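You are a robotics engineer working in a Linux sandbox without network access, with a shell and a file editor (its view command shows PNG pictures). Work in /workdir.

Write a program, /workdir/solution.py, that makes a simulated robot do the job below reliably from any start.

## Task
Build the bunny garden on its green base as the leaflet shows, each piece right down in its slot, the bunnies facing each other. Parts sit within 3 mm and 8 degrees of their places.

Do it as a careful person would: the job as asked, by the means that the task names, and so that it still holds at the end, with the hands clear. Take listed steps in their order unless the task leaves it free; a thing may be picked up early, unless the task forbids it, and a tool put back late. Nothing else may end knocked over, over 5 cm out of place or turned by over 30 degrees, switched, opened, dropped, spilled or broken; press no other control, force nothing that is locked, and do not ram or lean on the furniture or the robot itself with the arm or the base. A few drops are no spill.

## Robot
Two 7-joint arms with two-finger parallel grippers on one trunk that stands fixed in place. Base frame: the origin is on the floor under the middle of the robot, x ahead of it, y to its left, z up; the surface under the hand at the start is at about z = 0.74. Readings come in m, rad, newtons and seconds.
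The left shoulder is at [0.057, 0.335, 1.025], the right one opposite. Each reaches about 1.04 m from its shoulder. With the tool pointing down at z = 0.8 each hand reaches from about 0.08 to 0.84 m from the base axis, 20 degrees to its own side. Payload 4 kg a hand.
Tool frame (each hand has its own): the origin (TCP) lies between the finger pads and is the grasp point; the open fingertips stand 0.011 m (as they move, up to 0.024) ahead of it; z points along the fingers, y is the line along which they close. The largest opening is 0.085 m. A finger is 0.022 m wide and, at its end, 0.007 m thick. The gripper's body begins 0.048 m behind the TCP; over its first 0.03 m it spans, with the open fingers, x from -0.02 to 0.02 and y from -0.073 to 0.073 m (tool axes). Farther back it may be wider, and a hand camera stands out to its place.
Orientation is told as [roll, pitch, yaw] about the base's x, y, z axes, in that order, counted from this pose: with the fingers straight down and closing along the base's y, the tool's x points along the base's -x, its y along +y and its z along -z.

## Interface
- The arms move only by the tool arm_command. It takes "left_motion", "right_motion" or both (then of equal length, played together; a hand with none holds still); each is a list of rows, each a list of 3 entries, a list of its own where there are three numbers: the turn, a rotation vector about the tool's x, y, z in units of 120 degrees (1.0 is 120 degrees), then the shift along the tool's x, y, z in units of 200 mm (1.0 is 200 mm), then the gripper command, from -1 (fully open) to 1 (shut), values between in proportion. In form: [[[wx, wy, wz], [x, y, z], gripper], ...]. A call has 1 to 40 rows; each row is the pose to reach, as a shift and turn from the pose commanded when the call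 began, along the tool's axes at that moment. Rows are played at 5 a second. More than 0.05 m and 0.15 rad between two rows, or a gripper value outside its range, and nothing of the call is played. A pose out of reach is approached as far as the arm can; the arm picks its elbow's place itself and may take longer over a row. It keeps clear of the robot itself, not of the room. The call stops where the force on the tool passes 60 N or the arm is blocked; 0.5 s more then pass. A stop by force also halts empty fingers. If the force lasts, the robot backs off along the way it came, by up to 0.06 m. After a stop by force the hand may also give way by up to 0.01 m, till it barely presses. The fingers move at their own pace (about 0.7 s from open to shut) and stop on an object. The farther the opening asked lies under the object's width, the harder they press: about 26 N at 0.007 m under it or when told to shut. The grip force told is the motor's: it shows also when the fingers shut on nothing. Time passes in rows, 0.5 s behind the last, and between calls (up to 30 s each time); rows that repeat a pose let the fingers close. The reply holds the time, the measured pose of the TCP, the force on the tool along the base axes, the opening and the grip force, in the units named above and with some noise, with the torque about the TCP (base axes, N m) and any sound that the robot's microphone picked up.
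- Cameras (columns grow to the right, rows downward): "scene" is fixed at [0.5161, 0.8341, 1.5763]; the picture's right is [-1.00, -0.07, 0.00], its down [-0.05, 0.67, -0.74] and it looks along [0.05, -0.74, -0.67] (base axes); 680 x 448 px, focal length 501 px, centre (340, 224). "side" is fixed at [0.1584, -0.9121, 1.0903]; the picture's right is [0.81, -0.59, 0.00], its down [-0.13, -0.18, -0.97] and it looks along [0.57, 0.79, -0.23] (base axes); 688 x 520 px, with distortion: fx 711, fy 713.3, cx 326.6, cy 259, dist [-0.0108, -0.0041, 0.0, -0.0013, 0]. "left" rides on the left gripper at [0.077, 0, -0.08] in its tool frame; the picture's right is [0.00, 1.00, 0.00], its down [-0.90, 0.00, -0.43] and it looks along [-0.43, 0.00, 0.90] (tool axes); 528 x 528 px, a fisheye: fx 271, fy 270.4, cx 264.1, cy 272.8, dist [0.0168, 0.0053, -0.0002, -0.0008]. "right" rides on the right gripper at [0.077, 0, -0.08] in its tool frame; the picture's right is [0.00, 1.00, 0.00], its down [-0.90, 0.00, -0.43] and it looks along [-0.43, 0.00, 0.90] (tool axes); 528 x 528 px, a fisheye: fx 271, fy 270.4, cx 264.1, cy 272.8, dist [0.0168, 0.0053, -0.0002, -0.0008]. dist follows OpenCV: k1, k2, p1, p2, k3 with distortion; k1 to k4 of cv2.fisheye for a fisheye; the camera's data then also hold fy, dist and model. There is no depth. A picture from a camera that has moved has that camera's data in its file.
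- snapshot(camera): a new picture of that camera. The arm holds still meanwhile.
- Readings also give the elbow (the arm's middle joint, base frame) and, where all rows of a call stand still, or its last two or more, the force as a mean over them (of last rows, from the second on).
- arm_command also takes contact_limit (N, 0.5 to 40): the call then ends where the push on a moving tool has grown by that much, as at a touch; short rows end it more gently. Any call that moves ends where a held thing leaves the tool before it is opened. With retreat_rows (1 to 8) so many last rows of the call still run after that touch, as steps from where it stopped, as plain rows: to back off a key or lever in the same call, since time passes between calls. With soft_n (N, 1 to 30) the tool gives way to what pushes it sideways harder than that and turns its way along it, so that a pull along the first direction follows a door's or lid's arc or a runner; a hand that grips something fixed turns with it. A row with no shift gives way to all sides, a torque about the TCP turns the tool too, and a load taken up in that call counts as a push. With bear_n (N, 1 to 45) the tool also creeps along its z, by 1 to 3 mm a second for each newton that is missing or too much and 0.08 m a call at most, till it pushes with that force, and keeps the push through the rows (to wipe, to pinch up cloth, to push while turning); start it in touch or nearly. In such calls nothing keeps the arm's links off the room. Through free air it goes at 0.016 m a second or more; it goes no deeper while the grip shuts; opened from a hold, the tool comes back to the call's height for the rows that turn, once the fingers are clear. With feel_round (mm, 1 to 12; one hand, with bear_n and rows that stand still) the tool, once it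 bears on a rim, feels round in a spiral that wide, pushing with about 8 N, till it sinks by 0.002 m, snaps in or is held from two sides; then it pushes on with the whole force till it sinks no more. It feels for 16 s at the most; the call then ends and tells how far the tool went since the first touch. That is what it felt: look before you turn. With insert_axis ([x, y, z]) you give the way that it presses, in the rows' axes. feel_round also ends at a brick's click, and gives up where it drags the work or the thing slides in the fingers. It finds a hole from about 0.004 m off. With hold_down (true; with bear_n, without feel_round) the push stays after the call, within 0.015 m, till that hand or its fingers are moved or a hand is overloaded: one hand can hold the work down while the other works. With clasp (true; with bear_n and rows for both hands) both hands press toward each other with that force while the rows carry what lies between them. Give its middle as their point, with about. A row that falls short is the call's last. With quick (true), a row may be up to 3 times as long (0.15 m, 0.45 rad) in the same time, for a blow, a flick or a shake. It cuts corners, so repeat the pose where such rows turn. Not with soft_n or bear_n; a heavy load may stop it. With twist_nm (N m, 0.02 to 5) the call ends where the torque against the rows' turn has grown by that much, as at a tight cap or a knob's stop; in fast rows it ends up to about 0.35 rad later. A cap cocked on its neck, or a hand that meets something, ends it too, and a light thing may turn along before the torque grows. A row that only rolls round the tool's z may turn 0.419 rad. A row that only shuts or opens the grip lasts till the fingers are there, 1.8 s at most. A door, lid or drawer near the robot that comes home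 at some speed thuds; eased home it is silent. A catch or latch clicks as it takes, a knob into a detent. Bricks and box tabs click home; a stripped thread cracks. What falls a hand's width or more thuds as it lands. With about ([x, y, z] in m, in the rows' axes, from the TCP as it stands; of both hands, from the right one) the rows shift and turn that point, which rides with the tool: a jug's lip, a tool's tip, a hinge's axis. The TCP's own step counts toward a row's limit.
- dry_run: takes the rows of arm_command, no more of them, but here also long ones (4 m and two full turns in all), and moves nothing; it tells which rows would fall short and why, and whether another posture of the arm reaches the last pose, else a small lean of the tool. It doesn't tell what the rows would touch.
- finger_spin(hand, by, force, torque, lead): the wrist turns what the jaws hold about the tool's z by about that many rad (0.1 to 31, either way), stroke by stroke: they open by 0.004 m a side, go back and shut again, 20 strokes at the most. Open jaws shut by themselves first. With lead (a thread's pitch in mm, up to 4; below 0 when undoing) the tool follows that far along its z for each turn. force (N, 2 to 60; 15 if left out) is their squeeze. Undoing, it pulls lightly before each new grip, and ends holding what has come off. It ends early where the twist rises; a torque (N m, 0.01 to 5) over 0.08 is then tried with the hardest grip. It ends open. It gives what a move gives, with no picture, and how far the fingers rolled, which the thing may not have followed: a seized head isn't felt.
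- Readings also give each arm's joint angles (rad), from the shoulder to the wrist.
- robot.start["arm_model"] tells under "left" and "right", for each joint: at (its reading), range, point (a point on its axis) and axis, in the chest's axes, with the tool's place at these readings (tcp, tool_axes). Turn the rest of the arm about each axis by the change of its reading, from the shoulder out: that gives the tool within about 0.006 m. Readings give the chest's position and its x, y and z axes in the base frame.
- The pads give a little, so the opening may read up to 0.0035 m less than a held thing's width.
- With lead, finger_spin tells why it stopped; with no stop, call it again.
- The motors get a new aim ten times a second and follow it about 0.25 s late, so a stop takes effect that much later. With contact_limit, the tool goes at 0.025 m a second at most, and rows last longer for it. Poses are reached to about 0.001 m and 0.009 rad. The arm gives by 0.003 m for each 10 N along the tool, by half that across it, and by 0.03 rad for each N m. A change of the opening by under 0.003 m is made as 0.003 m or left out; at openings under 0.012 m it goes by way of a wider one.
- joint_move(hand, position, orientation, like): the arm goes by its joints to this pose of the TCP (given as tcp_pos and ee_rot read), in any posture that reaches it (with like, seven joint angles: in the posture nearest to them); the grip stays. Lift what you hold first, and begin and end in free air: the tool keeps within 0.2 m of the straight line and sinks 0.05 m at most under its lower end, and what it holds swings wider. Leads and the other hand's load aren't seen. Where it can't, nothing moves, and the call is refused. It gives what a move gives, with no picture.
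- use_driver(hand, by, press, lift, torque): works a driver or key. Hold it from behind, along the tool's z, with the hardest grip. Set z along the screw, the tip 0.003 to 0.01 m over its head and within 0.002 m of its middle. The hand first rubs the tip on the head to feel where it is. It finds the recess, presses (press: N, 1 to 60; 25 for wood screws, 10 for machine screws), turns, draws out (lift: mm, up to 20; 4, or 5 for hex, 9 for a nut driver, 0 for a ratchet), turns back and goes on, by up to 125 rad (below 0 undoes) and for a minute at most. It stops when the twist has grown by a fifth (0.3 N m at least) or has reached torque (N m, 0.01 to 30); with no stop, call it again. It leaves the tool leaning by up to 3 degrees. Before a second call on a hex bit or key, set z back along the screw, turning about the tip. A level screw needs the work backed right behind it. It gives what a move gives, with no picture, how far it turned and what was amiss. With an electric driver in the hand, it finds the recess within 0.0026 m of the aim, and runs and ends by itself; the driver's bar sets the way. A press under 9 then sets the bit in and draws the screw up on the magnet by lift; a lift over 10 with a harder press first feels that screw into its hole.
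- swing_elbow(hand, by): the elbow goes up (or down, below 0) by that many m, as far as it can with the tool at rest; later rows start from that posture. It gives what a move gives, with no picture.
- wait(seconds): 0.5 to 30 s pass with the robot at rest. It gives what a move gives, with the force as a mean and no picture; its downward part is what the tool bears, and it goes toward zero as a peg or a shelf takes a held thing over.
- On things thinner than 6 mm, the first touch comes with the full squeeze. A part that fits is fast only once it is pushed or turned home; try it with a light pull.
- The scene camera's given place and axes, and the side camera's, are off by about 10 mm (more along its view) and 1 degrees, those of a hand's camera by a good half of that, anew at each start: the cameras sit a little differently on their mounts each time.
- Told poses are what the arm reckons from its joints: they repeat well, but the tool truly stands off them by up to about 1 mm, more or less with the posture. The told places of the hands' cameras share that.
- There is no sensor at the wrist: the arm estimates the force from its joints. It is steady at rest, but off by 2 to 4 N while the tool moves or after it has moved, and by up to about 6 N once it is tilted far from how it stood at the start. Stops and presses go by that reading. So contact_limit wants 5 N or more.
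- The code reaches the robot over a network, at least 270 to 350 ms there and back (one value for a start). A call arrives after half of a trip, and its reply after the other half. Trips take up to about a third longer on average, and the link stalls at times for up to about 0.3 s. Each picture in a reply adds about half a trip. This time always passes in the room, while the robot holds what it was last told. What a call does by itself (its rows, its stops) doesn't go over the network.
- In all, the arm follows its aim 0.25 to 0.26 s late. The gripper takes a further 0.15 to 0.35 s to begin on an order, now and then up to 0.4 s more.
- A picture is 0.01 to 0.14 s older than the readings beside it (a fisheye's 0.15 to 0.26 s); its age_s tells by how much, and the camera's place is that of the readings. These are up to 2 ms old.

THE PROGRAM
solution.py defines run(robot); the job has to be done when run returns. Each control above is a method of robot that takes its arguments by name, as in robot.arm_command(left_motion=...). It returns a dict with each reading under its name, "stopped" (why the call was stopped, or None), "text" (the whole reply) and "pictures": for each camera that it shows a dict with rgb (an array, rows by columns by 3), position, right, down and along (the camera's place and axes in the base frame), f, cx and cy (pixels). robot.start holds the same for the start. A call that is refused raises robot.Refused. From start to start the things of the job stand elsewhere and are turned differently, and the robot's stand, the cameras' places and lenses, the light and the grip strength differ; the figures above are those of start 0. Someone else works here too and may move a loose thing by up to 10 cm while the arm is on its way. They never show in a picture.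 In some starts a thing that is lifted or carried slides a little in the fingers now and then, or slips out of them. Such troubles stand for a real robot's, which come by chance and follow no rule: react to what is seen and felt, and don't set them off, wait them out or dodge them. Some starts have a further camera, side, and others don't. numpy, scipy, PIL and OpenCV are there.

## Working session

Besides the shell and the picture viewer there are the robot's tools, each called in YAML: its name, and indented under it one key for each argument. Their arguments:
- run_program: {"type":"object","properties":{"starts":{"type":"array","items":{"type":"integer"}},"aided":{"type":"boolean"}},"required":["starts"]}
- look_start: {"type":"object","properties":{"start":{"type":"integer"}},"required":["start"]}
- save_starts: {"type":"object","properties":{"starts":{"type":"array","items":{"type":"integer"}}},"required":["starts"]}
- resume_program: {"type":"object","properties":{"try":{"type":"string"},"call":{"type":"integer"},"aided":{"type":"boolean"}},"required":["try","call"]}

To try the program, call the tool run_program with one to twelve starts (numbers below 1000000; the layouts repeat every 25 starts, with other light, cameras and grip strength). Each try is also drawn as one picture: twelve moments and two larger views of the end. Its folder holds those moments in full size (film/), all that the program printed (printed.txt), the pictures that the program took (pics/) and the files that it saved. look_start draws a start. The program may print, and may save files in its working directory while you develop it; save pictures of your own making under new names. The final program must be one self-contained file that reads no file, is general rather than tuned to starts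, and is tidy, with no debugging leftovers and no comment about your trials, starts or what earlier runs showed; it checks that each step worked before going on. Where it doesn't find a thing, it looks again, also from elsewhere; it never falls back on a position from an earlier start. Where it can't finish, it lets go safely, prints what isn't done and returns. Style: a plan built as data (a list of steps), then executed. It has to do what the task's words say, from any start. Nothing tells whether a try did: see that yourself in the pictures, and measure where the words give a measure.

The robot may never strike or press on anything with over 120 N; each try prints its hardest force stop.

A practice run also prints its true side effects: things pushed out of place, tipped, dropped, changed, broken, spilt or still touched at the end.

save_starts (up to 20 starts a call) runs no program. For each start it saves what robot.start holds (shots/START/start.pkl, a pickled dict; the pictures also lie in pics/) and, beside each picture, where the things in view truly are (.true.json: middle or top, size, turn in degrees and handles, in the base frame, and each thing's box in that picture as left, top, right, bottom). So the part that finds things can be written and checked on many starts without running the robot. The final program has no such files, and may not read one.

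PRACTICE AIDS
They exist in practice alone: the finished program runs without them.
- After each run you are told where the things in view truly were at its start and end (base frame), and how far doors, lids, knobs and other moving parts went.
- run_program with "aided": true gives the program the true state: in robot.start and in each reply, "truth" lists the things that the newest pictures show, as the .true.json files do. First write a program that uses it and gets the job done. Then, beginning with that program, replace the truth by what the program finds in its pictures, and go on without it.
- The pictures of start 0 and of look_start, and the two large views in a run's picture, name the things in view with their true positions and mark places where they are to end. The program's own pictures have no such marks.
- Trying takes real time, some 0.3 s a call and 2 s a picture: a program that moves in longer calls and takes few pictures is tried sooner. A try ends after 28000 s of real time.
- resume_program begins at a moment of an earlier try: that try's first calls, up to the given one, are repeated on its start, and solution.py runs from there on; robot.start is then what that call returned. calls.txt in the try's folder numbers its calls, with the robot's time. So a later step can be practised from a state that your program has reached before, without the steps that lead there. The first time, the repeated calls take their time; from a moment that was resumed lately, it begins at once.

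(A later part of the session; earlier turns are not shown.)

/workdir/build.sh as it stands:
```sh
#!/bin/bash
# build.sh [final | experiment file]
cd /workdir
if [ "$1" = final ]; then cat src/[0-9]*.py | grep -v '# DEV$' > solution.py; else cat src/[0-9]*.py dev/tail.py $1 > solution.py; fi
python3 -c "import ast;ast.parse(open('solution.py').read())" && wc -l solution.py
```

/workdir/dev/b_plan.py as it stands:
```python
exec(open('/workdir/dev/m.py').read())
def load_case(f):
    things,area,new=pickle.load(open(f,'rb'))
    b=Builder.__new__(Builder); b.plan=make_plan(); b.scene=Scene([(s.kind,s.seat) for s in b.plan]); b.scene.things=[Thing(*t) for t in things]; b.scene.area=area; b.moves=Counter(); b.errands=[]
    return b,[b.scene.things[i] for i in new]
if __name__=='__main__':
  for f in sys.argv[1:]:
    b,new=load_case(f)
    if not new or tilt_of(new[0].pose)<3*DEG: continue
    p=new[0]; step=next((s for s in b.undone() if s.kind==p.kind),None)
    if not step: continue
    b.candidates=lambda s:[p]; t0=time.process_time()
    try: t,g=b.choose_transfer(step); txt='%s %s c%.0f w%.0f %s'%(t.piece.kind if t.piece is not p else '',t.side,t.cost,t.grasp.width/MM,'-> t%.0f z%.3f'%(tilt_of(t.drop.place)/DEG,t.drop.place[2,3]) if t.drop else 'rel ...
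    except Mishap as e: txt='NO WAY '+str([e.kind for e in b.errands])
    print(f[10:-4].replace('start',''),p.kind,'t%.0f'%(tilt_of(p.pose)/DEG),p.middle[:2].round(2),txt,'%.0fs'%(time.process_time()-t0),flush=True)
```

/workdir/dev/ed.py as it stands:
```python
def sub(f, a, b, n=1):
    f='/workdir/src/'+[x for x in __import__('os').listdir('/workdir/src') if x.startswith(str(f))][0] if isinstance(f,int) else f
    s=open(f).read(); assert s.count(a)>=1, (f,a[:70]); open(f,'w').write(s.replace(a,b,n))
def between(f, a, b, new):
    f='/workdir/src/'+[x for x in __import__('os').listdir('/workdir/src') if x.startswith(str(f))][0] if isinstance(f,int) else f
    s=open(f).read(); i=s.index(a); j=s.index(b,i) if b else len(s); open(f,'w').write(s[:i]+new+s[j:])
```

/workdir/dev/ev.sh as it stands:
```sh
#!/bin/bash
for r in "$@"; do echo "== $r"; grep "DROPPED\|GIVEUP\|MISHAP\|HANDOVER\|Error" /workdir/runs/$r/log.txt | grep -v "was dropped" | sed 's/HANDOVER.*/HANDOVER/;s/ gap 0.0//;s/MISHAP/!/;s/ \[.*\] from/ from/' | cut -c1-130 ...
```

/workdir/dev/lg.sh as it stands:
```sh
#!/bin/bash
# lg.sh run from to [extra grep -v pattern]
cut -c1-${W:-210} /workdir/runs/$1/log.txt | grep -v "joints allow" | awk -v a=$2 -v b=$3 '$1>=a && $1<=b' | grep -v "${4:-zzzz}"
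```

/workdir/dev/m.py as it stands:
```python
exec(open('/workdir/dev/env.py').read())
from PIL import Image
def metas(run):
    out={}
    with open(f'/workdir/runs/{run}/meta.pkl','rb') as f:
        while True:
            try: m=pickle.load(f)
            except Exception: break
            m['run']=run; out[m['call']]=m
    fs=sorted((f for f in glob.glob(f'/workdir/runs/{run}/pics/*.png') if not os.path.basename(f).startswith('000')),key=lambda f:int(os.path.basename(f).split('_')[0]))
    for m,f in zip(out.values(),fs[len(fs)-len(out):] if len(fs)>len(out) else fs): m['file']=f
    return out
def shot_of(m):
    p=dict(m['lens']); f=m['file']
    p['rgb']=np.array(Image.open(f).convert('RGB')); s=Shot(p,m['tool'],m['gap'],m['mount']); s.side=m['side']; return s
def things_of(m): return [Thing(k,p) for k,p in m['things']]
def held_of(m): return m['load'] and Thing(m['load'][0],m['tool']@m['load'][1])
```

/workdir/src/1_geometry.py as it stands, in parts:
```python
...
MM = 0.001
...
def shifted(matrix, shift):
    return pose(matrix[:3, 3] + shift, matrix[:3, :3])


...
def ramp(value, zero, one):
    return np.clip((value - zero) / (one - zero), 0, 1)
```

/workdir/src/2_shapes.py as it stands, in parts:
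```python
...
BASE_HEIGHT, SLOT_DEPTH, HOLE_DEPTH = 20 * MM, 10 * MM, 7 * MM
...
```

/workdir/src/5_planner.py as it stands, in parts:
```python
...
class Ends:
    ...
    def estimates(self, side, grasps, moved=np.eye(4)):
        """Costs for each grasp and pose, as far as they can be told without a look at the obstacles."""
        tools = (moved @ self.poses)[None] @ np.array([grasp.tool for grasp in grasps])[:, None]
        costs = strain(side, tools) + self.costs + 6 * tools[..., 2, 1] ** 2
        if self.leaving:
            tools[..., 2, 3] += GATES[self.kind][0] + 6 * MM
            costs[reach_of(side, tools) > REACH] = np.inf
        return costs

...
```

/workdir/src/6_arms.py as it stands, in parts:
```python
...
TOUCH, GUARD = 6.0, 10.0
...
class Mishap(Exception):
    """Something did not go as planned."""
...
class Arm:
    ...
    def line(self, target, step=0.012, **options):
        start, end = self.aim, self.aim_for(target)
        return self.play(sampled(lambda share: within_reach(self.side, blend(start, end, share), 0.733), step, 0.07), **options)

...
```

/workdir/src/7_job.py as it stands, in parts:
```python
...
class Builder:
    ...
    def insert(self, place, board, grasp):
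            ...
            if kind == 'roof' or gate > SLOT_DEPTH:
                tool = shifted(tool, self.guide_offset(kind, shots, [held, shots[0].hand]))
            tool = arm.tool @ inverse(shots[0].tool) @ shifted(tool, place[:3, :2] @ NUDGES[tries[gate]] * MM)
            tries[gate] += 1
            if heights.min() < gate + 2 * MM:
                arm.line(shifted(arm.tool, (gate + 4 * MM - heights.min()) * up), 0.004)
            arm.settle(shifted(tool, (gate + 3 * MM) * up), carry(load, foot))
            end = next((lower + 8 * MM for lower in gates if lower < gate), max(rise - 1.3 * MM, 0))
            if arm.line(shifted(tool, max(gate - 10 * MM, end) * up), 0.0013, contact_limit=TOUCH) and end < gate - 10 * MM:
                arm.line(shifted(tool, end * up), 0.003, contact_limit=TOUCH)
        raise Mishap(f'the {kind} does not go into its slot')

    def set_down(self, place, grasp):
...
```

View /workdir/view/a.png

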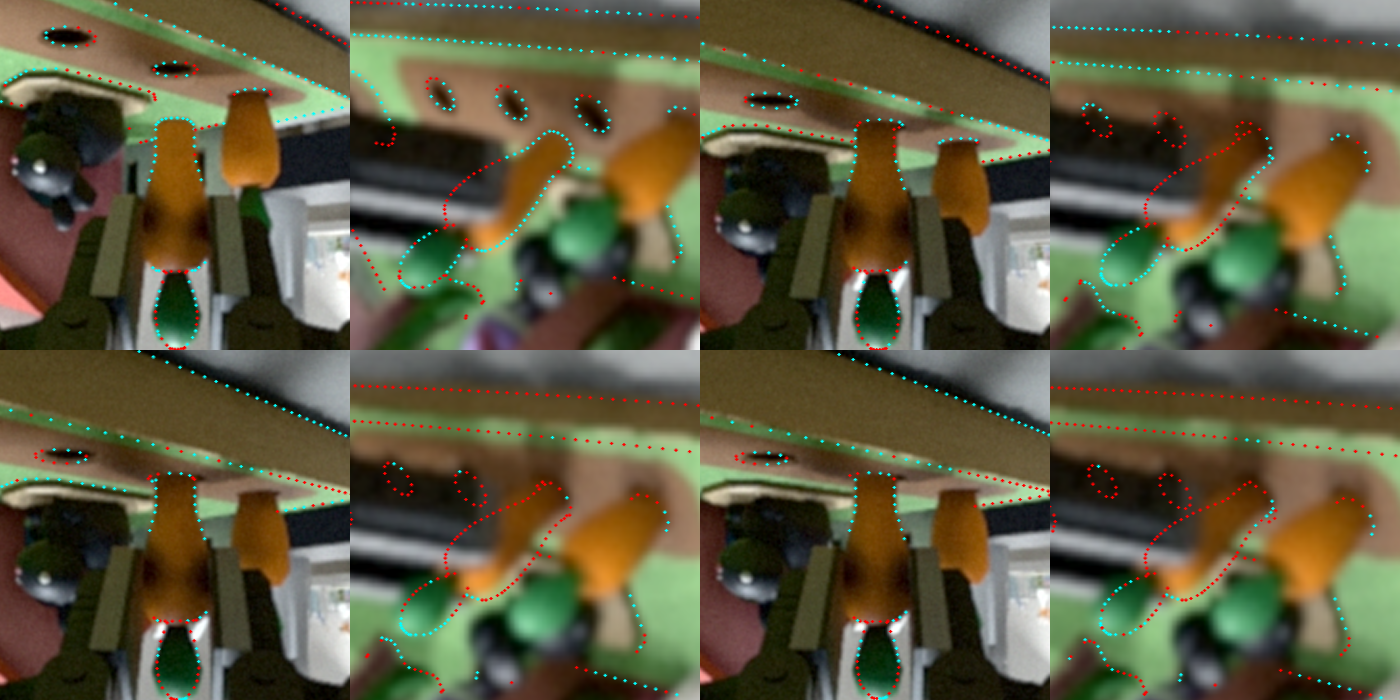

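```bash
cd /workdir && cat > /tmp/e.py <<'E'
exec(open('/workdir/dev/ed.py').read())
sub(5,"self.costs + 6 * tools[..., 2, 1] ** 2","self.costs + 6 * tools[..., 2, 1] ** 2 + 1.5 * ramp(-tools[..., 2, 0], 0.45, 0.75)")
between(7,"            if arm.line(shifted(tool, max(gate - 10 * MM, end) * up)","        raise Mishap(f'the {kind} does not go",'''            arm.line(shifted(tool, max(gate - 10 * MM, end) * up), 0.0013, contact_limit=TOUCH)
            if end + 2.5 * MM < (arm.tool - tool)[:3, 3] @ up < gate - 1.8 * MM:
                arm.line(shifted(tool, end * up), 0.003 if gate > SLOT_DEPTH else 0.0013, contact_limit=TOUCH)
''')
E
python3 /tmp/e.py; sed -n '/def insert/,/def set_down/p' src/7_job.py | tail -14; ./build.sh; python3 dev/b_plan.py /tmp/case_*.pkl 2>&1 | cut -c1-110 | awk '{print $1,$2,$3,$(NF-5),$(NF-4),$(NF-3),$(NF-2),$(NF-1),$NF}' | grep -c .
```

```text
            if kind == 'roof' or gate > SLOT_DEPTH:
                tool = shifted(tool, self.guide_offset(kind, shots, [held, shots[0].hand]))
            tool = arm.tool @ inverse(shots[0].tool) @ shifted(tool, place[:3, :2] @ NUDGES[tries[gate]] * MM)
            tries[gate] += 1
            if heights.min() < gate + 2 * MM:
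                arm.line(shifted(arm.tool, (gate + 4 * MM - heights.min()) * up), 0.004)
            arm.settle(shifted(tool, (gate + 3 * MM) * up), carry(load, foot))
            end = next((lower + 8 * MM for lower in gates if lower < gate), max(rise - 1.3 * MM, 0))
            arm.line(shifted(tool, max(gate - 10 * MM, end) * up), 0.0013, contact_limit=TOUCH)
            if end + 2.5 * MM < (arm.tool - tool)[:3, 3] @ up < gate - 1.8 * MM:
                arm.line(shifted(tool, end * up), 0.003 if gate > SLOT_DEPTH else 0.0013, contact_limit=TOUCH)
        raise Mishap(f'the {kind} does not go into its slot')

    def set_down(self, place, grasp):
2560 solution.py
31
```

run_program:
  starts: [31,25,32,27,28,29,30,34]
  aided: true

```text
start 31: the program ran to its end; ended at 1499 s after 747 calls; force stops 0; side effects: none; picture: runs/021_start31/film.png
truly, at the start (base frame, m): garden base middle [0.64, -0.073, 0.75], turned 172.0 degrees; picket fence middle [0.627, 0.262, 0.771], turned -94.0 degrees; picket fence middle [0.671, 0.259, 0.771], turned -94.0 degrees; picket fence middle [0.714, 0.257, 0.771], turned -94.0 degrees; picket fence middle [0.758, 0.254, 0.771], turned -94.0 degrees; hutch door wall middle [0.618, 0.128, 0.782], turned -94.0 degrees; hutch window wall middle [0.662, 0.126, 0.782], turned -94.0 degrees; hutch roof middle [0.741, -0.437, 0.771], turned -90.0 degrees; green tree half middle [0.706, 0.123, 0.799], turned -94.0 degrees; pink tree half middle [0.75, 0.12, 0.799], turned -94.0 degrees; wooden carrot middle [0.535, -0.317, 0.769], turned 145.0 degrees; wooden carrot middle [0.753, -0.319, 0.769], turned 61.0 degrees; wooden carrot middle [0.569, -0.372, 0.772], turned -93.0 degrees; wooden carrot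 middle [0.525, -0.376, 0.769], turned 143.0 degrees; black garden bunny middle [0.612, -0.243, 0.775], turned 128.0 degrees; beige garden bunny middle [0.712, -0.195, 0.751], turned 175.0 degrees
truly, at the end (base frame, m): garden base middle [0.64, -0.072, 0.75], turned 172.0 degrees; picket fence middle [0.524, -0.068, 0.779], turned 82.0 degrees; picket fence middle [0.684, -0.155, 0.779], turned -8.0 degrees; picket fence middle [0.575, -0.14, 0.779], turned -8.0 degrees; picket fence middle [0.753, -0.1, 0.779], turned -98.0 degrees; hutch door wall middle [0.698, -0.082, 0.79], turned 172.0 degrees; hutch window wall middle [0.691, -0.128, 0.79], turned -8.0 degrees; hutch roof middle [0.694, -0.105, 0.822], turned -8.0 degrees; green tree half middle [0.575, -0.089, 0.807], turned -8.0 degrees; pink tree half middle [0.575, -0.089, 0.807], turned -98.0 degrees; wooden carrot middle [0.705, -0.017, 0.78], turned 78.0 degrees; wooden carrot middle [0.738, -0.022, 0.78], turned -42.0 degrees; wooden carrot middle [0.64, -0.008, 0.78], turned -176.0 degrees; wooden carrot middle [0.673, -0.012, 0.78], turned -56.0 degrees; black garden bunny middle [0.694, -0.051, 0.776], turned -8.0 degrees; beige garden bunny middle [0.58, -0.01, 0.776], turned 172.0 degrees
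egg: the egg is not where it was
back left fence: the fence slipped out of the fingers
back right fence: the fence slipped out of the fingers
The bunny garden is built.

start 25: the program ran to its end; ended at 1409 s after 711 calls; force stops 0; side effects: none; picture: runs/021_start25/film.png
truly, at the start (base frame, m): garden base middle [0.667, -0.07, 0.75], turned 170.0 degrees; picket fence middle [0.671, 0.241, 0.771], turned -92.0 degrees; picket fence middle [0.715, 0.239, 0.771], turned -92.0 degrees; picket fence middle [0.759, 0.237, 0.771], turned -92.0 degrees; picket fence middle [0.803, 0.236, 0.771], turned -92.0 degrees; hutch door wall middle [0.666, 0.107, 0.782], turned -92.0 degrees; hutch window wall middle [0.71, 0.105, 0.782], turned -92.0 degrees; hutch roof middle [0.778, -0.417, 0.776], turned 43.0 degrees; green tree half middle [0.754, 0.103, 0.799], turned -92.0 degrees; pink tree half middle [0.798, 0.101, 0.799], turned -92.0 degrees; wooden carrot middle [0.631, -0.29, 0.772], turned -96.0 degrees; wooden carrot middle [0.678, -0.489, 0.769], turned -9.0 degrees; wooden carrot middle [0.577, -0.434, 0.769], turned -82.0 degrees; wooden carrot middle [0.615, -0.439, 0.772], turned -96.0 degrees; black garden bunny middle [0.608, -0.329, 0.775], turned 156.0 degrees; beige garden bunny middle [0.776, -0.296, 0.775], turned -82.0 degrees
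truly, at the end (base frame, m): garden base middle [0.63, -0.071, 0.75], turned 171.0 degrees; picket fence middle [0.672, -0.154, 0.779], turned -9.0 degrees; picket fence middle [0.563, -0.137, 0.779], turned -9.0 degrees; picket fence middle [0.743, -0.101, 0.779], turned -99.0 degrees; picket fence middle [0.513, -0.064, 0.779], turned -99.0 degrees; hutch door wall middle [0.687, -0.082, 0.79], turned -9.0 degrees; hutch window wall middle [0.68, -0.127, 0.79], turned 171.0 degrees; hutch roof middle [0.683, -0.104, 0.822], turned 171.0 degrees; green tree half middle [0.565, -0.086, 0.807], turned -9.0 degrees; pink tree half middle [0.564, -0.086, 0.807], turned -99.0 degrees; wooden carrot middle [0.631, -0.006, 0.78], turned -42.0 degrees; wooden carrot middle [0.728, -0.021, 0.78], turned -112.0 degrees; wooden carrot middle [0.664, -0.011, 0.78], turned 129.0 degrees; wooden carrot middle [0.696, -0.016, 0.78], turned 30.0 degrees; black garden bunny middle [0.684, -0.05, 0.776], turned -9.0 degrees; beige garden bunny middle [0.571, -0.006, 0.776], turned 171.0 degrees
green tree: the green tree slipped out of the fingers
egg: the robot refused a move: it found no way there; nothing moved
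The bunny garden is built.

start 32: the program ran to its end; ended at 1212 s after 635 calls; force stops 0; side effects: none; picture: runs/021_start32/film.png
truly, at the start (base frame, m): garden base middle [0.629, 0.022, 0.75], turned -2.0 degrees; picket fence middle [0.603, 0.385, 0.771], turned -96.0 degrees; picket fence middle [0.647, 0.381, 0.771], turned -96.0 degrees; picket fence middle [0.69, 0.376, 0.771], turned -96.0 degrees; picket fence middle [0.734, 0.372, 0.771], turned -96.0 degrees; hutch door wall middle [0.589, 0.252, 0.782], turned -96.0 degrees; hutch window wall middle [0.633, 0.248, 0.782], turned -96.0 degrees; hutch roof middle [0.677, -0.294, 0.776], turned -93.0 degrees; green tree half middle [0.677, 0.243, 0.799], turned -96.0 degrees; pink tree half middle [0.721, 0.238, 0.799], turned -96.0 degrees; wooden carrot middle [0.577, -0.117, 0.769], turned 47.0 degrees; wooden carrot middle [0.518, -0.128, 0.769], turned -86.0 degrees; wooden carrot middle [0.685, -0.367, 0.769], turned -110.0 degrees; wooden carrot middle [0.508, -0.191, 0.769], turned 60.0 degrees; black garden bunny middle [0.612, -0.167, 0.775], turned -96.0 degrees; beige garden bunny middle [0.682, -0.139, 0.775], turned 68.0 degrees
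truly, at the end (base frame, m): garden base middle [0.629, 0.022, 0.75], turned -3.0 degrees; picket fence middle [0.577, 0.1, 0.779], turned 177.0 degrees; picket fence middle [0.687, 0.095, 0.779], turned -3.0 degrees; picket fence middle [0.513, 0.039, 0.779], turned -93.0 degrees; picket fence middle [0.745, 0.028, 0.779], turned 88.0 degrees; hutch door wall middle [0.571, 0.027, 0.79], turned -3.0 degrees; hutch window wall middle [0.573, 0.072, 0.79], turned 177.0 degrees; hutch roof middle [0.572, 0.05, 0.822], turned -3.0 degrees; green tree half middle [0.692, 0.045, 0.807], turned -3.0 degrees; pink tree half middle [0.692, 0.044, 0.807], turned -93.0 degrees; wooden carrot middle [0.602, -0.041, 0.78], turned -89.0 degrees; wooden carrot middle [0.635, -0.042, 0.78], turned -3.0 degrees; wooden carrot middle [0.536, -0.038, 0.78], turned 50.0 degrees; wooden carrot middle [0.569, -0.039, 0.78], turned 56.0 degrees; black garden bunny middle [0.577, -0.005, 0.776], turned 178.0 degrees; beige garden bunny middle [0.695, -0.035, 0.776], turned -3.0 degrees
The bunny garden is built.

start 27: the program ran to its end; ended at 1069 s after 563 calls; force stops 0; side effects: none; picture: runs/021_start27/film.png
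truly, at the start (base frame, m): garden base middle [0.678, -0.004, 0.75], turned -95.0 degrees; picket fence middle [0.575, 0.348, 0.771], turned -90.0 degrees; picket fence middle [0.619, 0.348, 0.771], turned -90.0 degrees; picket fence middle [0.663, 0.348, 0.771], turned -90.0 degrees; picket fence middle [0.707, 0.347, 0.771], turned -90.0 degrees; hutch door wall middle [0.574, 0.214, 0.782], turned -90.0 degrees; hutch window wall middle [0.618, 0.214, 0.782], turned -90.0 degrees; hutch roof middle [0.707, -0.327, 0.771], turned -33.0 degrees; green tree half middle [0.662, 0.213, 0.799], turned -90.0 degrees; pink tree half middle [0.706, 0.213, 0.799], turned -90.0 degrees; wooden carrot middle [0.513, -0.161, 0.769], turned 4.0 degrees; wooden carrot middle [0.607, -0.396, 0.769], turned -123.0 degrees; wooden carrot middle [0.545, -0.298, 0.772], turned -93.0 degrees; wooden carrot middle [0.704, -0.402, 0.769], turned 84.0 degrees; black garden bunny middle [0.581, -0.133, 0.763], turned 166.0 degrees; beige garden bunny middle [0.653, -0.188, 0.775], turned 132.0 degrees
truly, at the end (base frame, m): garden base middle [0.678, -0.004, 0.75], turned -95.0 degrees; picket fence middle [0.758, 0.044, 0.779], turned -95.0 degrees; picket fence middle [0.749, -0.066, 0.779], turned -95.0 degrees; picket fence middle [0.699, 0.11, 0.779], turned -5.0 degrees; picket fence middle [0.681, -0.121, 0.779], turned -5.0 degrees; hutch door wall middle [0.685, 0.053, 0.79], turned -95.0 degrees; hutch window wall middle [0.731, 0.049, 0.79], turned -95.0 degrees; hutch roof middle [0.709, 0.051, 0.822], turned -95.0 degrees; green tree half middle [0.698, -0.069, 0.807], turned -95.0 degrees; pink tree half middle [0.699, -0.069, 0.807], turned -5.0 degrees; wooden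 carrot middle [0.622, 0.09, 0.779], turned 135.0 degrees; wooden carrot middle [0.616, 0.024, 0.78], turned -158.0 degrees; wooden carrot middle [0.614, -0.008, 0.78], turned -37.0 degrees; wooden carrot middle [0.619, 0.057, 0.78], turned 136.0 degrees; black garden bunny middle [0.653, 0.048, 0.776], turned 85.0 degrees; beige garden bunny middle [0.618, -0.068, 0.776], turned -95.0 degrees
The bunny garden is built.

start 28: the program ran to its end; ended at 1348 s after 665 calls; force stops 0; side effects: none; picture: runs/021_start28/film.png
truly, at the start (base frame, m): garden base middle [0.677, 0.001, 0.75], turned -85.0 degrees; picket fence middle [0.575, 0.338, 0.771], turned -87.0 degrees; picket fence middle [0.619, 0.341, 0.771], turned -87.0 degrees; picket fence middle [0.663, 0.343, 0.771], turned -87.0 degrees; picket fence middle [0.707, 0.345, 0.771], turned -87.0 degrees; hutch door wall middle [0.582, 0.205, 0.782], turned -87.0 degrees; hutch window wall middle [0.626, 0.207, 0.782], turned -87.0 degrees; hutch roof middle [0.776, -0.335, 0.771], turned 153.0 degrees; green tree half middle [0.67, 0.209, 0.799], turned -87.0 degrees; pink tree half middle [0.714, 0.211, 0.799], turned -87.0 degrees; wooden carrot middle [0.536, -0.423, 0.749], turned 46.0 degrees; wooden carrot middle [0.562, -0.166, 0.769], turned -33.0 degrees; wooden carrot middle [0.568, -0.254, 0.769], turned 52.0 degrees; wooden carrot middle [0.682, -0.151, 0.769], turned -81.0 degrees; black garden bunny middle [0.634, -0.23, 0.775], turned -168.0 degrees; beige garden bunny middle [0.702, -0.239, 0.775], turned -117.0 degrees
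truly, at the end (base frame, m): garden base middle [0.677, 0.001, 0.75], turned -85.0 degrees; picket fence middle [0.747, 0.063, 0.779], turned 95.0 degrees; picket fence middle [0.757, -0.047, 0.779], turned 95.0 degrees; picket fence middle [0.678, 0.117, 0.779], turned 5.0 degrees; picket fence middle [0.7, -0.113, 0.779], turned 6.0 degrees; hutch door wall middle [0.673, 0.059, 0.79], turned -84.0 degrees; hutch window wall middle [0.719, 0.063, 0.79], turned -84.0 degrees; hutch roof middle [0.696, 0.061, 0.822], turned 96.0 degrees; green tree half middle [0.708, -0.059, 0.807], turned -85.0 degrees; pink tree half middle [0.708, -0.059, 0.807], turned 5.0 degrees; wooden carrot middle [0.614, -0.014, 0.78], turned -71.0 degrees; wooden carrot middle [0.605, 0.084, 0.78], turned -28.0 degrees; wooden carrot middle [0.608, 0.052, 0.78], turned 9.0 degrees; wooden carrot middle [0.611, 0.018, 0.78], turned 55.0 degrees; black garden bunny middle [0.643, 0.048, 0.776], turned 95.0 degrees; beige garden bunny middle [0.629, -0.072, 0.776], turned -85.0 degrees
The bunny garden is built.

start 29: the program ran to its end; ended at 1304 s after 640 calls; force stops 0; side effects: none; picture: runs/021_start29/film.png
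truly, at the start (base frame, m): garden base middle [0.678, -0.023, 0.75], turned -86.0 degrees; picket fence middle [0.552, 0.303, 0.771], turned -84.0 degrees; picket fence middle [0.595, 0.308, 0.771], turned -84.0 degrees; picket fence middle [0.639, 0.313, 0.771], turned -84.0 degrees; picket fence middle [0.683, 0.317, 0.771], turned -84.0 degrees; hutch door wall middle [0.567, 0.17, 0.782], turned -84.0 degrees; hutch window wall middle [0.61, 0.174, 0.782], turned -84.0 degrees; hutch roof middle [0.744, -0.404, 0.771], turned 4.0 degrees; green tree half middle [0.654, 0.179, 0.799], turned -84.0 degrees; pink tree half middle [0.698, 0.184, 0.799], turned -84.0 degrees; wooden carrot middle [0.54, -0.276, 0.769], turned 171.0 degrees; wooden carrot middle [0.55, -0.19, 0.769], turned 88.0 degrees; wooden carrot middle [0.601, -0.35, 0.772], turned -91.0 degrees; wooden carrot middle [0.6, -0.4, 0.772], turned -91.0 degrees; black garden bunny middle [0.631, -0.296, 0.775], turned -3.0 degrees; beige garden bunny middle [0.709, -0.259, 0.775], turned 81.0 degrees
truly, at the end (base frame, m): garden base middle [0.678, -0.023, 0.75], turned -86.0 degrees; picket fence middle [0.757, -0.073, 0.779], turned -86.0 degrees; picket fence middle [0.697, -0.138, 0.779], turned 4.0 degrees; picket fence middle [0.749, 0.036, 0.779], turned -86.0 degrees; picket fence middle [0.681, 0.093, 0.779], turned 4.0 degrees; hutch door wall middle [0.675, 0.035, 0.79], turned -86.0 degrees; hutch window wall middle [0.722, 0.038, 0.79], turned -86.0 degrees; hutch roof middle [0.699, 0.036, 0.822], turned 94.0 degrees; green tree half middle [0.708, -0.084, 0.807], turned -86.0 degrees; pink tree half middle [0.708, -0.083, 0.807], turned 4.0 degrees; wooden carrot middle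 [0.61, 0.029, 0.78], turned 146.0 degrees; wooden carrot middle [0.608, 0.062, 0.78], turned -163.0 degrees; wooden carrot middle [0.614, -0.037, 0.78], turned -28.0 degrees; wooden carrot middle [0.612, -0.004, 0.78], turned 18.0 degrees; black garden bunny middle [0.645, 0.024, 0.776], turned 95.0 degrees; beige garden bunny middle [0.629, -0.095, 0.776], turned -85.0 degrees
egg: the egg is not where it was
The bunny garden is built.

start 30: the program ran to its end; ended at 1129 s after 577 calls; force stops 0; side effects: none; picture: runs/021_start30/film.png
truly, at the start (base frame, m): garden base middle [0.649, -0.024, 0.75], turned -175.0 degrees; picket fence middle [0.637, 0.347, 0.771], turned -92.0 degrees; picket fence middle [0.681, 0.346, 0.771], turned -92.0 degrees; picket fence middle [0.725, 0.344, 0.771], turned -92.0 degrees; picket fence middle [0.769, 0.343, 0.771], turned -92.0 degrees; hutch door wall middle [0.632, 0.213, 0.782], turned -92.0 degrees; hutch window wall middle [0.676, 0.212, 0.782], turned -92.0 degrees; hutch roof middle [0.739, -0.332, 0.776], turned -91.0 degrees; green tree half middle [0.72, 0.21, 0.799], turned -92.0 degrees; pink tree half middle [0.764, 0.209, 0.799], turned -92.0 degrees; wooden carrot middle [0.726, -0.157, 0.769], turned -164.0 degrees; wooden carrot middle [0.572, -0.274, 0.769], turned 15.0 degrees; wooden carrot middle [0.795, -0.211, 0.769], turned 81.0 degrees; wooden carrot middle [0.574, -0.187, 0.769], turned -168.0 degrees; black garden bunny middle [0.664, -0.188, 0.775], turned -62.0 degrees; beige garden bunny middle [0.721, -0.253, 0.775], turned 25.0 degrees
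truly, at the end (base frame, m): garden base middle [0.649, -0.024, 0.75], turned -175.0 degrees; picket fence middle [0.711, -0.094, 0.779], turned 5.0 degrees; picket fence middle [0.601, -0.105, 0.779], turned 5.0 degrees; picket fence middle [0.765, -0.024, 0.779], turned -85.0 degrees; picket fence middle [0.534, -0.046, 0.779], turned 96.0 degrees; hutch door wall middle [0.706, -0.02, 0.79], turned 6.0 degrees; hutch window wall middle [0.711, -0.066, 0.79], turned 6.0 degrees; hutch roof middle [0.709, -0.043, 0.822], turned 6.0 degrees; green tree half middle [0.59, -0.055, 0.807], turned 6.0 degrees; pink tree half middle [0.59, -0.056, 0.807], turned -84.0 degrees; wooden carrot middle [0.732, 0.048, 0.78], turned 94.0 degrees; wooden carrot middle [0.666, 0.043, 0.78], turned -126.0 degrees; wooden carrot middle [0.633, 0.04, 0.78], turned 96.0 degrees; wooden carrot middle [0.699, 0.046, 0.78], turned -71.0 degrees; black garden bunny middle [0.695, 0.01, 0.776], turned 5.0 degrees; beige garden bunny middle [0.575, 0.024, 0.776], turned -174.0 degrees
The bunny garden is built.

start 34: the program ran to its end; ended at 1901 s after 912 calls; force stops 0; side effects: none; picture: runs/021_start34/film.png
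truly, at the start (base frame, m): garden base middle [0.68, 0.066, 0.75], turned -90.0 degrees; picket fence middle [0.575, 0.399, 0.771], turned -87.0 degrees; picket fence middle [0.619, 0.401, 0.771], turned -87.0 degrees; picket fence middle [0.663, 0.403, 0.771], turned -87.0 degrees; picket fence middle [0.707, 0.405, 0.771], turned -87.0 degrees; hutch door wall middle [0.582, 0.265, 0.782], turned -87.0 degrees; hutch window wall middle [0.626, 0.267, 0.782], turned -87.0 degrees; hutch roof middle [0.756, -0.289, 0.771], turned -5.0 degrees; green tree half middle [0.67, 0.269, 0.799], turned -87.0 degrees; pink tree half middle [0.713, 0.271, 0.799], turned -87.0 degrees; wooden carrot middle [0.683, -0.333, 0.769], turned -90.0 degrees; wooden carrot middle [0.548, -0.095, 0.769], turned -84.0 degrees; wooden carrot middle [0.682, -0.415, 0.769], turned -2.0 degrees; wooden carrot middle [0.753, -0.085, 0.769], turned 173.0 degrees; black garden bunny middle [0.653, -0.117, 0.775], turned 162.0 degrees; beige garden bunny middle [0.754, -0.148, 0.775], turned -31.0 degrees
truly, at the end (base frame, m): garden base middle [0.68, 0.066, 0.75], turned -90.0 degrees; picket fence middle [0.518, 0.112, 0.769], turned 0.0 degrees; picket fence middle [0.755, 0.121, 0.779], turned 90.0 degrees; picket fence middle [0.756, 0.011, 0.779], turned -90.0 degrees; picket fence middle [0.691, 0.182, 0.779], turned 0.0 degrees; hutch door wall middle [0.682, 0.124, 0.79], turned -90.0 degrees; hutch window wall middle [0.728, 0.124, 0.79], turned -90.0 degrees; hutch roof middle [0.705, 0.124, 0.822], turned -90.0 degrees; green tree half middle [0.705, 0.003, 0.807], turned -90.0 degrees; pink tree half middle [0.706, 0.004, 0.807], turned 0.0 degrees; wooden carrot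 middle [0.615, 0.09, 0.78], turned -100.0 degrees; wooden carrot middle [0.615, 0.123, 0.78], turned -157.0 degrees; wooden carrot middle [0.615, 0.057, 0.78], turned 165.0 degrees; wooden carrot middle [0.615, 0.155, 0.78], turned 108.0 degrees; black garden bunny middle [0.65, 0.116, 0.776], turned 90.0 degrees; beige garden bunny middle [0.626, -0.003, 0.776], turned -90.0 degrees
beige bunny: the beige bunny slipped out of the fingers
beige bunny: the fingers did not get hold of the beige bunny
back left fence: the fence keeps sliding in the fingers
right fence: the fence is not where it was
right fence: the fingers did not get hold of the fence
right fence: the fingers did not get hold of the fence
right fence: the fingers did not get hold of the fence
right fence: the fingers did not get hold of the fence
right fence: the fingers did not get hold of the fence
right fence: the fingers did not get hold of the fence
right fence: the fingers did not get hold of the fence
right fence: the fingers did not get hold of the fence
right fence: the fingers did not get hold of the fence
right fence: the fingers did not get hold of the fence
right fence: the fingers did not get hold of the fence
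carrot 3: the carrot slipped out of the fingers
Not done: right fence
```

```bash
cd /workdir; dev/ev.sh 021_start34 021_start25 021_start31 | cut -c1-700; grep -c UNWIND runs/021_*/log.txt; grep -h parked runs/021_*/log.txt | shuf -n 8 --random-source=solution.py
```

```text
== 021_start34
 261 ! beige bunny the beige bunny slipped out of the fingers; 279 ! beige bunny the fingers did not get hold of the beige bunny; 333 HANDOVER x6; 406 ! back left fence the fence keeps sliding in the fingers; 535 ! right fence the fence is not where it was; 554 ! right fence the fingers did not get hold of the fence x11; 807 ! carrot 3 the carrot slipped out of the fingers;
== 021_start25
 143 ! green tree the green tree slipped out of the fingers; 252 ! egg the robot refused a move: it found no way there; nothing moved;
== 021_start31
 182 ! egg the egg is not where it was; 366 ! back left fence the fence slipped out of the fingers; 415 ! back right fence the fence slipped out of the fingers; 514 HANDOVER;
runs/021_start25/log.txt:5
runs/021_start27/log.txt:2
runs/021_start28/log.txt:3
runs/021_start29/log.txt:4
runs/021_start30/log.txt:3
runs/021_start31/log.txt:4
runs/021_start32/log.txt:2
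runs/021_start34/log.txt:4
  30    98      parked left [-0.152  0.209  0.276  1.679 -0.061  1.265  0.438]
 542  1176      parked left [-0.274  0.208  0.12   1.667 -0.024  1.272  0.396]
  81   192      parked right [-0.138  0.201  0.291  1.691 -0.063  1.251  0.447]
 110   242      parked left [-0.319  0.208  0.068  1.677 -0.014  1.258  0.389]
 597  1304      parked right [-0.59   0.227 -0.269  1.66   0.063  1.269  0.309]
 180   386      parked right [ 0.11   0.223  0.616  1.698 -0.145  1.262  0.539]
 514  1047      parked left [ 0.202  0.237  0.73   1.691 -0.168  1.281  0.56 ]
  55   139      parked right [-0.143  0.201  0.283  1.691 -0.058  1.248  0.442]
```

```bash
cd /workdir && a=$(grep "PICK fence" runs/021_start34/log.txt | head -1 | awk '{print $1}'); W=200 dev/lg.sh 021_start34 $a $((a+75)) "shot\|refit\|board\|settle\|doubt\|view\|touch\|parked"; echo; grep -A4 "PICK fence" runs/021_start34/log.txt | tail -18 | cut -c1-220
```

```text
 325   683 PICK fence left cost 0.0 w6 tip [-1.  0. 31.] lean 8 | pick 0.0 at [0.574 0.398 0.741] tilt 0 open 18 back q [0.9 1.1] r 0.523 | drop 0.0 q [0.9 1.1] r 0.523
 329   691    seen 0.78 178 [0.1 1.1 0.1] [0.1 0.2 0.1] | vs truth [-0.8  0.4 -0.4] y-0 t0/0
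 332   697    grip 6.1 [ 0.  -0.1  0.2]
 333   699 HANDOVER [0.515 0.097 0.925] [-52.   0.  44.] [-0.02 -0.63 -0.77] [-0.19  0.57 -0.8 ] [ 0.9 -1.6] [ 1.1 -1.3]
 336   711    held 0.65 197 [-0.2  0.2 -0.5] [-0.   0.   0.2] | vs truth [ 0.6 -0.9  0.4] y-2 t32/32
 340   720    seen 0.63 137 [-0.1 -0.1  0.1] [-0.   0.4  0. ] | vs truth [-0.2 -1.4  1. ] y-2 t32/32
 343   726    grip 6.1 [ 0.1 -0.4  0.2]
 346   733 HANDOVER [0.515 0.097 0.925] [ 2.  0. 55.] [-0.19  0.57 -0.8 ] [-0.02 -0.63 -0.77] [ 1.1 -1.3] [ 0.9 -1.6]
 348   740    held 0.68 147 [0.6 0.3 0.2] [0.  0.4 0.1] | vs truth [ 0.6 -0.7  2.2] y-2 t32/32
 352   748    seen 0.67 251 [-0.   0.4 -1.2] [ 0.4 -0.3  0.1] | vs truth [ 0.6 -0.5  1.1] y-3 t31/32
 355   754    grip 6.1 [ 0.3 -0.   0.5]
 358   762 HANDOVER [0.515 0.097 0.925] [-52.   0.  44.] [-0.02 -0.63 -0.77] [-0.19  0.57 -0.8 ] [ 0.9 -1.6] [ 1.1 -1.3]
 360   767    held 0.66 188 [-0.2  0.3  0.6] [-0.3 -0.5  0.1] | vs truth [-0.1 -1.3  0.9] y-3 t32/32
 364   776    seen 0.63 137 [ 0.5  0.2 -0.1] [-0.   0.3  0. ] | vs truth [-0.1 -1.1  1. ] y-3 t33/32
 367   782    grip 6.1 [0.1 0.8 0.3]
 370   790 HANDOVER [0.515 0.097 0.925] [ 2.  0. 55.] [-0.19  0.57 -0.8 ] [-0.02 -0.63 -0.77] [ 1.1 -1.3] [ 0.9 -1.6]
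 372   797    held 0.7 147 [-0.1  0.2 -0.2] [0.  0.  0.1] | vs truth [ 0.8 -0.6  1.7] y-3 t32/32
 376   805    seen 0.71 242 [-0.3 -0.3 -0.6] [-0.1  0.   0. ] | vs truth [ 0.1 -1.   1. ] y-3 t32/32
 379   811    grip 6.1 [-0.2 -0.4  0.4]
 382   819 HANDOVER [0.515 0.097 0.925] [-52.   0.  44.] [-0.02 -0.63 -0.77] [-0.19  0.57 -0.8 ] [ 0.9 -1.6] [ 1.1 -1.3]
 384   824    held 0.66 197 [-0.2  0.2  0.1] [-0.1  0.2  0.3] | vs truth [ 0.1 -1.4  1.1] y-3 t32/32
 388   833    seen 0.63 137 [0.2 0.4 0.1] [ 0.2  0.2 -0. ] | vs truth [ 0.1 -1.2  0.7] y-3 t32/32
 391   839    grip 6.1 [-0.1  0.1 -0.6]
 394   847 HANDOVER [0.515 0.097 0.925] [ 2.  0. 55.] [-0.19  0.57 -0.8 ] [-0.02 -0.63 -0.77] [ 1.1 -1.3] [ 0.9 -1.6]
 396   854    held 0.69 147 [0.6 0.2 0.1] [0.  0.5 0.1] | vs truth [ 0.3 -0.4  1.5] y-3 t31/32
 400   862    seen 0.65 250 [ 0.1 -0.3 -0.4] [-0.1 -0.3 -0. ] | vs truth [ 0.3 -0.6  1.2] y-3 t32/32

--
 689  1488 PICK fence right cost 1.0 w6 tip [-19.   0.  31.] lean 15 | pick 0.2 at [ 0.458 -0.401  0.736] tilt 3 open 22 back q [ 0.8 -1.8] r 0.458 | drop 0.5 q [0.8 0.9] r 0.601
 691  1495    doubt []
 693  1499    seen 0.45 224 [ 0.2  0.1 -0. ] [-0.  -0.4 -0.2] | vs truth [-296.2 -411.4  -14. ] y3 t3/0
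 696  1505    grip 0.0 [0.1 0.5 0. ]
 698  1509 MISHAP right fence the fingers did not get hold of the fence
--
 707  1522 PICK fence right cost 1.0 w6 tip [-19.   0.  31.] lean 15 | pick 0.2 at [ 0.458 -0.401  0.737] tilt 3 open 22 back q [ 0.8 -1.8] r 0.458 | drop 0.5 q [0.8 0.9] r 0.601
 709  1529    doubt []
 711  1533    seen 0.45 225 [ 0.  -0.2 -0. ] [ 0.  -0.3 -0.1] | vs truth [-296.2 -412.   -13.2] y3 t2/0
 714  1539    grip 0.0 [-0.1  0.9  0.6]
 716  1543 MISHAP right fence the fingers did not get hold of the fence
--
 725  1556 PICK fence right cost 1.0 w6 tip [19.  0. 31.] lean 15 | pick 0.2 at [ 0.458 -0.402  0.736] tilt 3 open 22 back q [ 0.8 -1.8] r 0.457 | drop 0.5 q [0.8 0.9] r 0.601
 727  1563    doubt []
 729  1568    seen 0.46 225 [-0.3  0.2  0. ] [-0.  -0.5 -0.3] | vs truth [-296.7 -412.1  -14.4] y3 t2/0
 732  1574    grip 0.0 [-0.6  0.4 -0.7]
 734  1577 MISHAP right fence the fingers did not get hold of the fence
```

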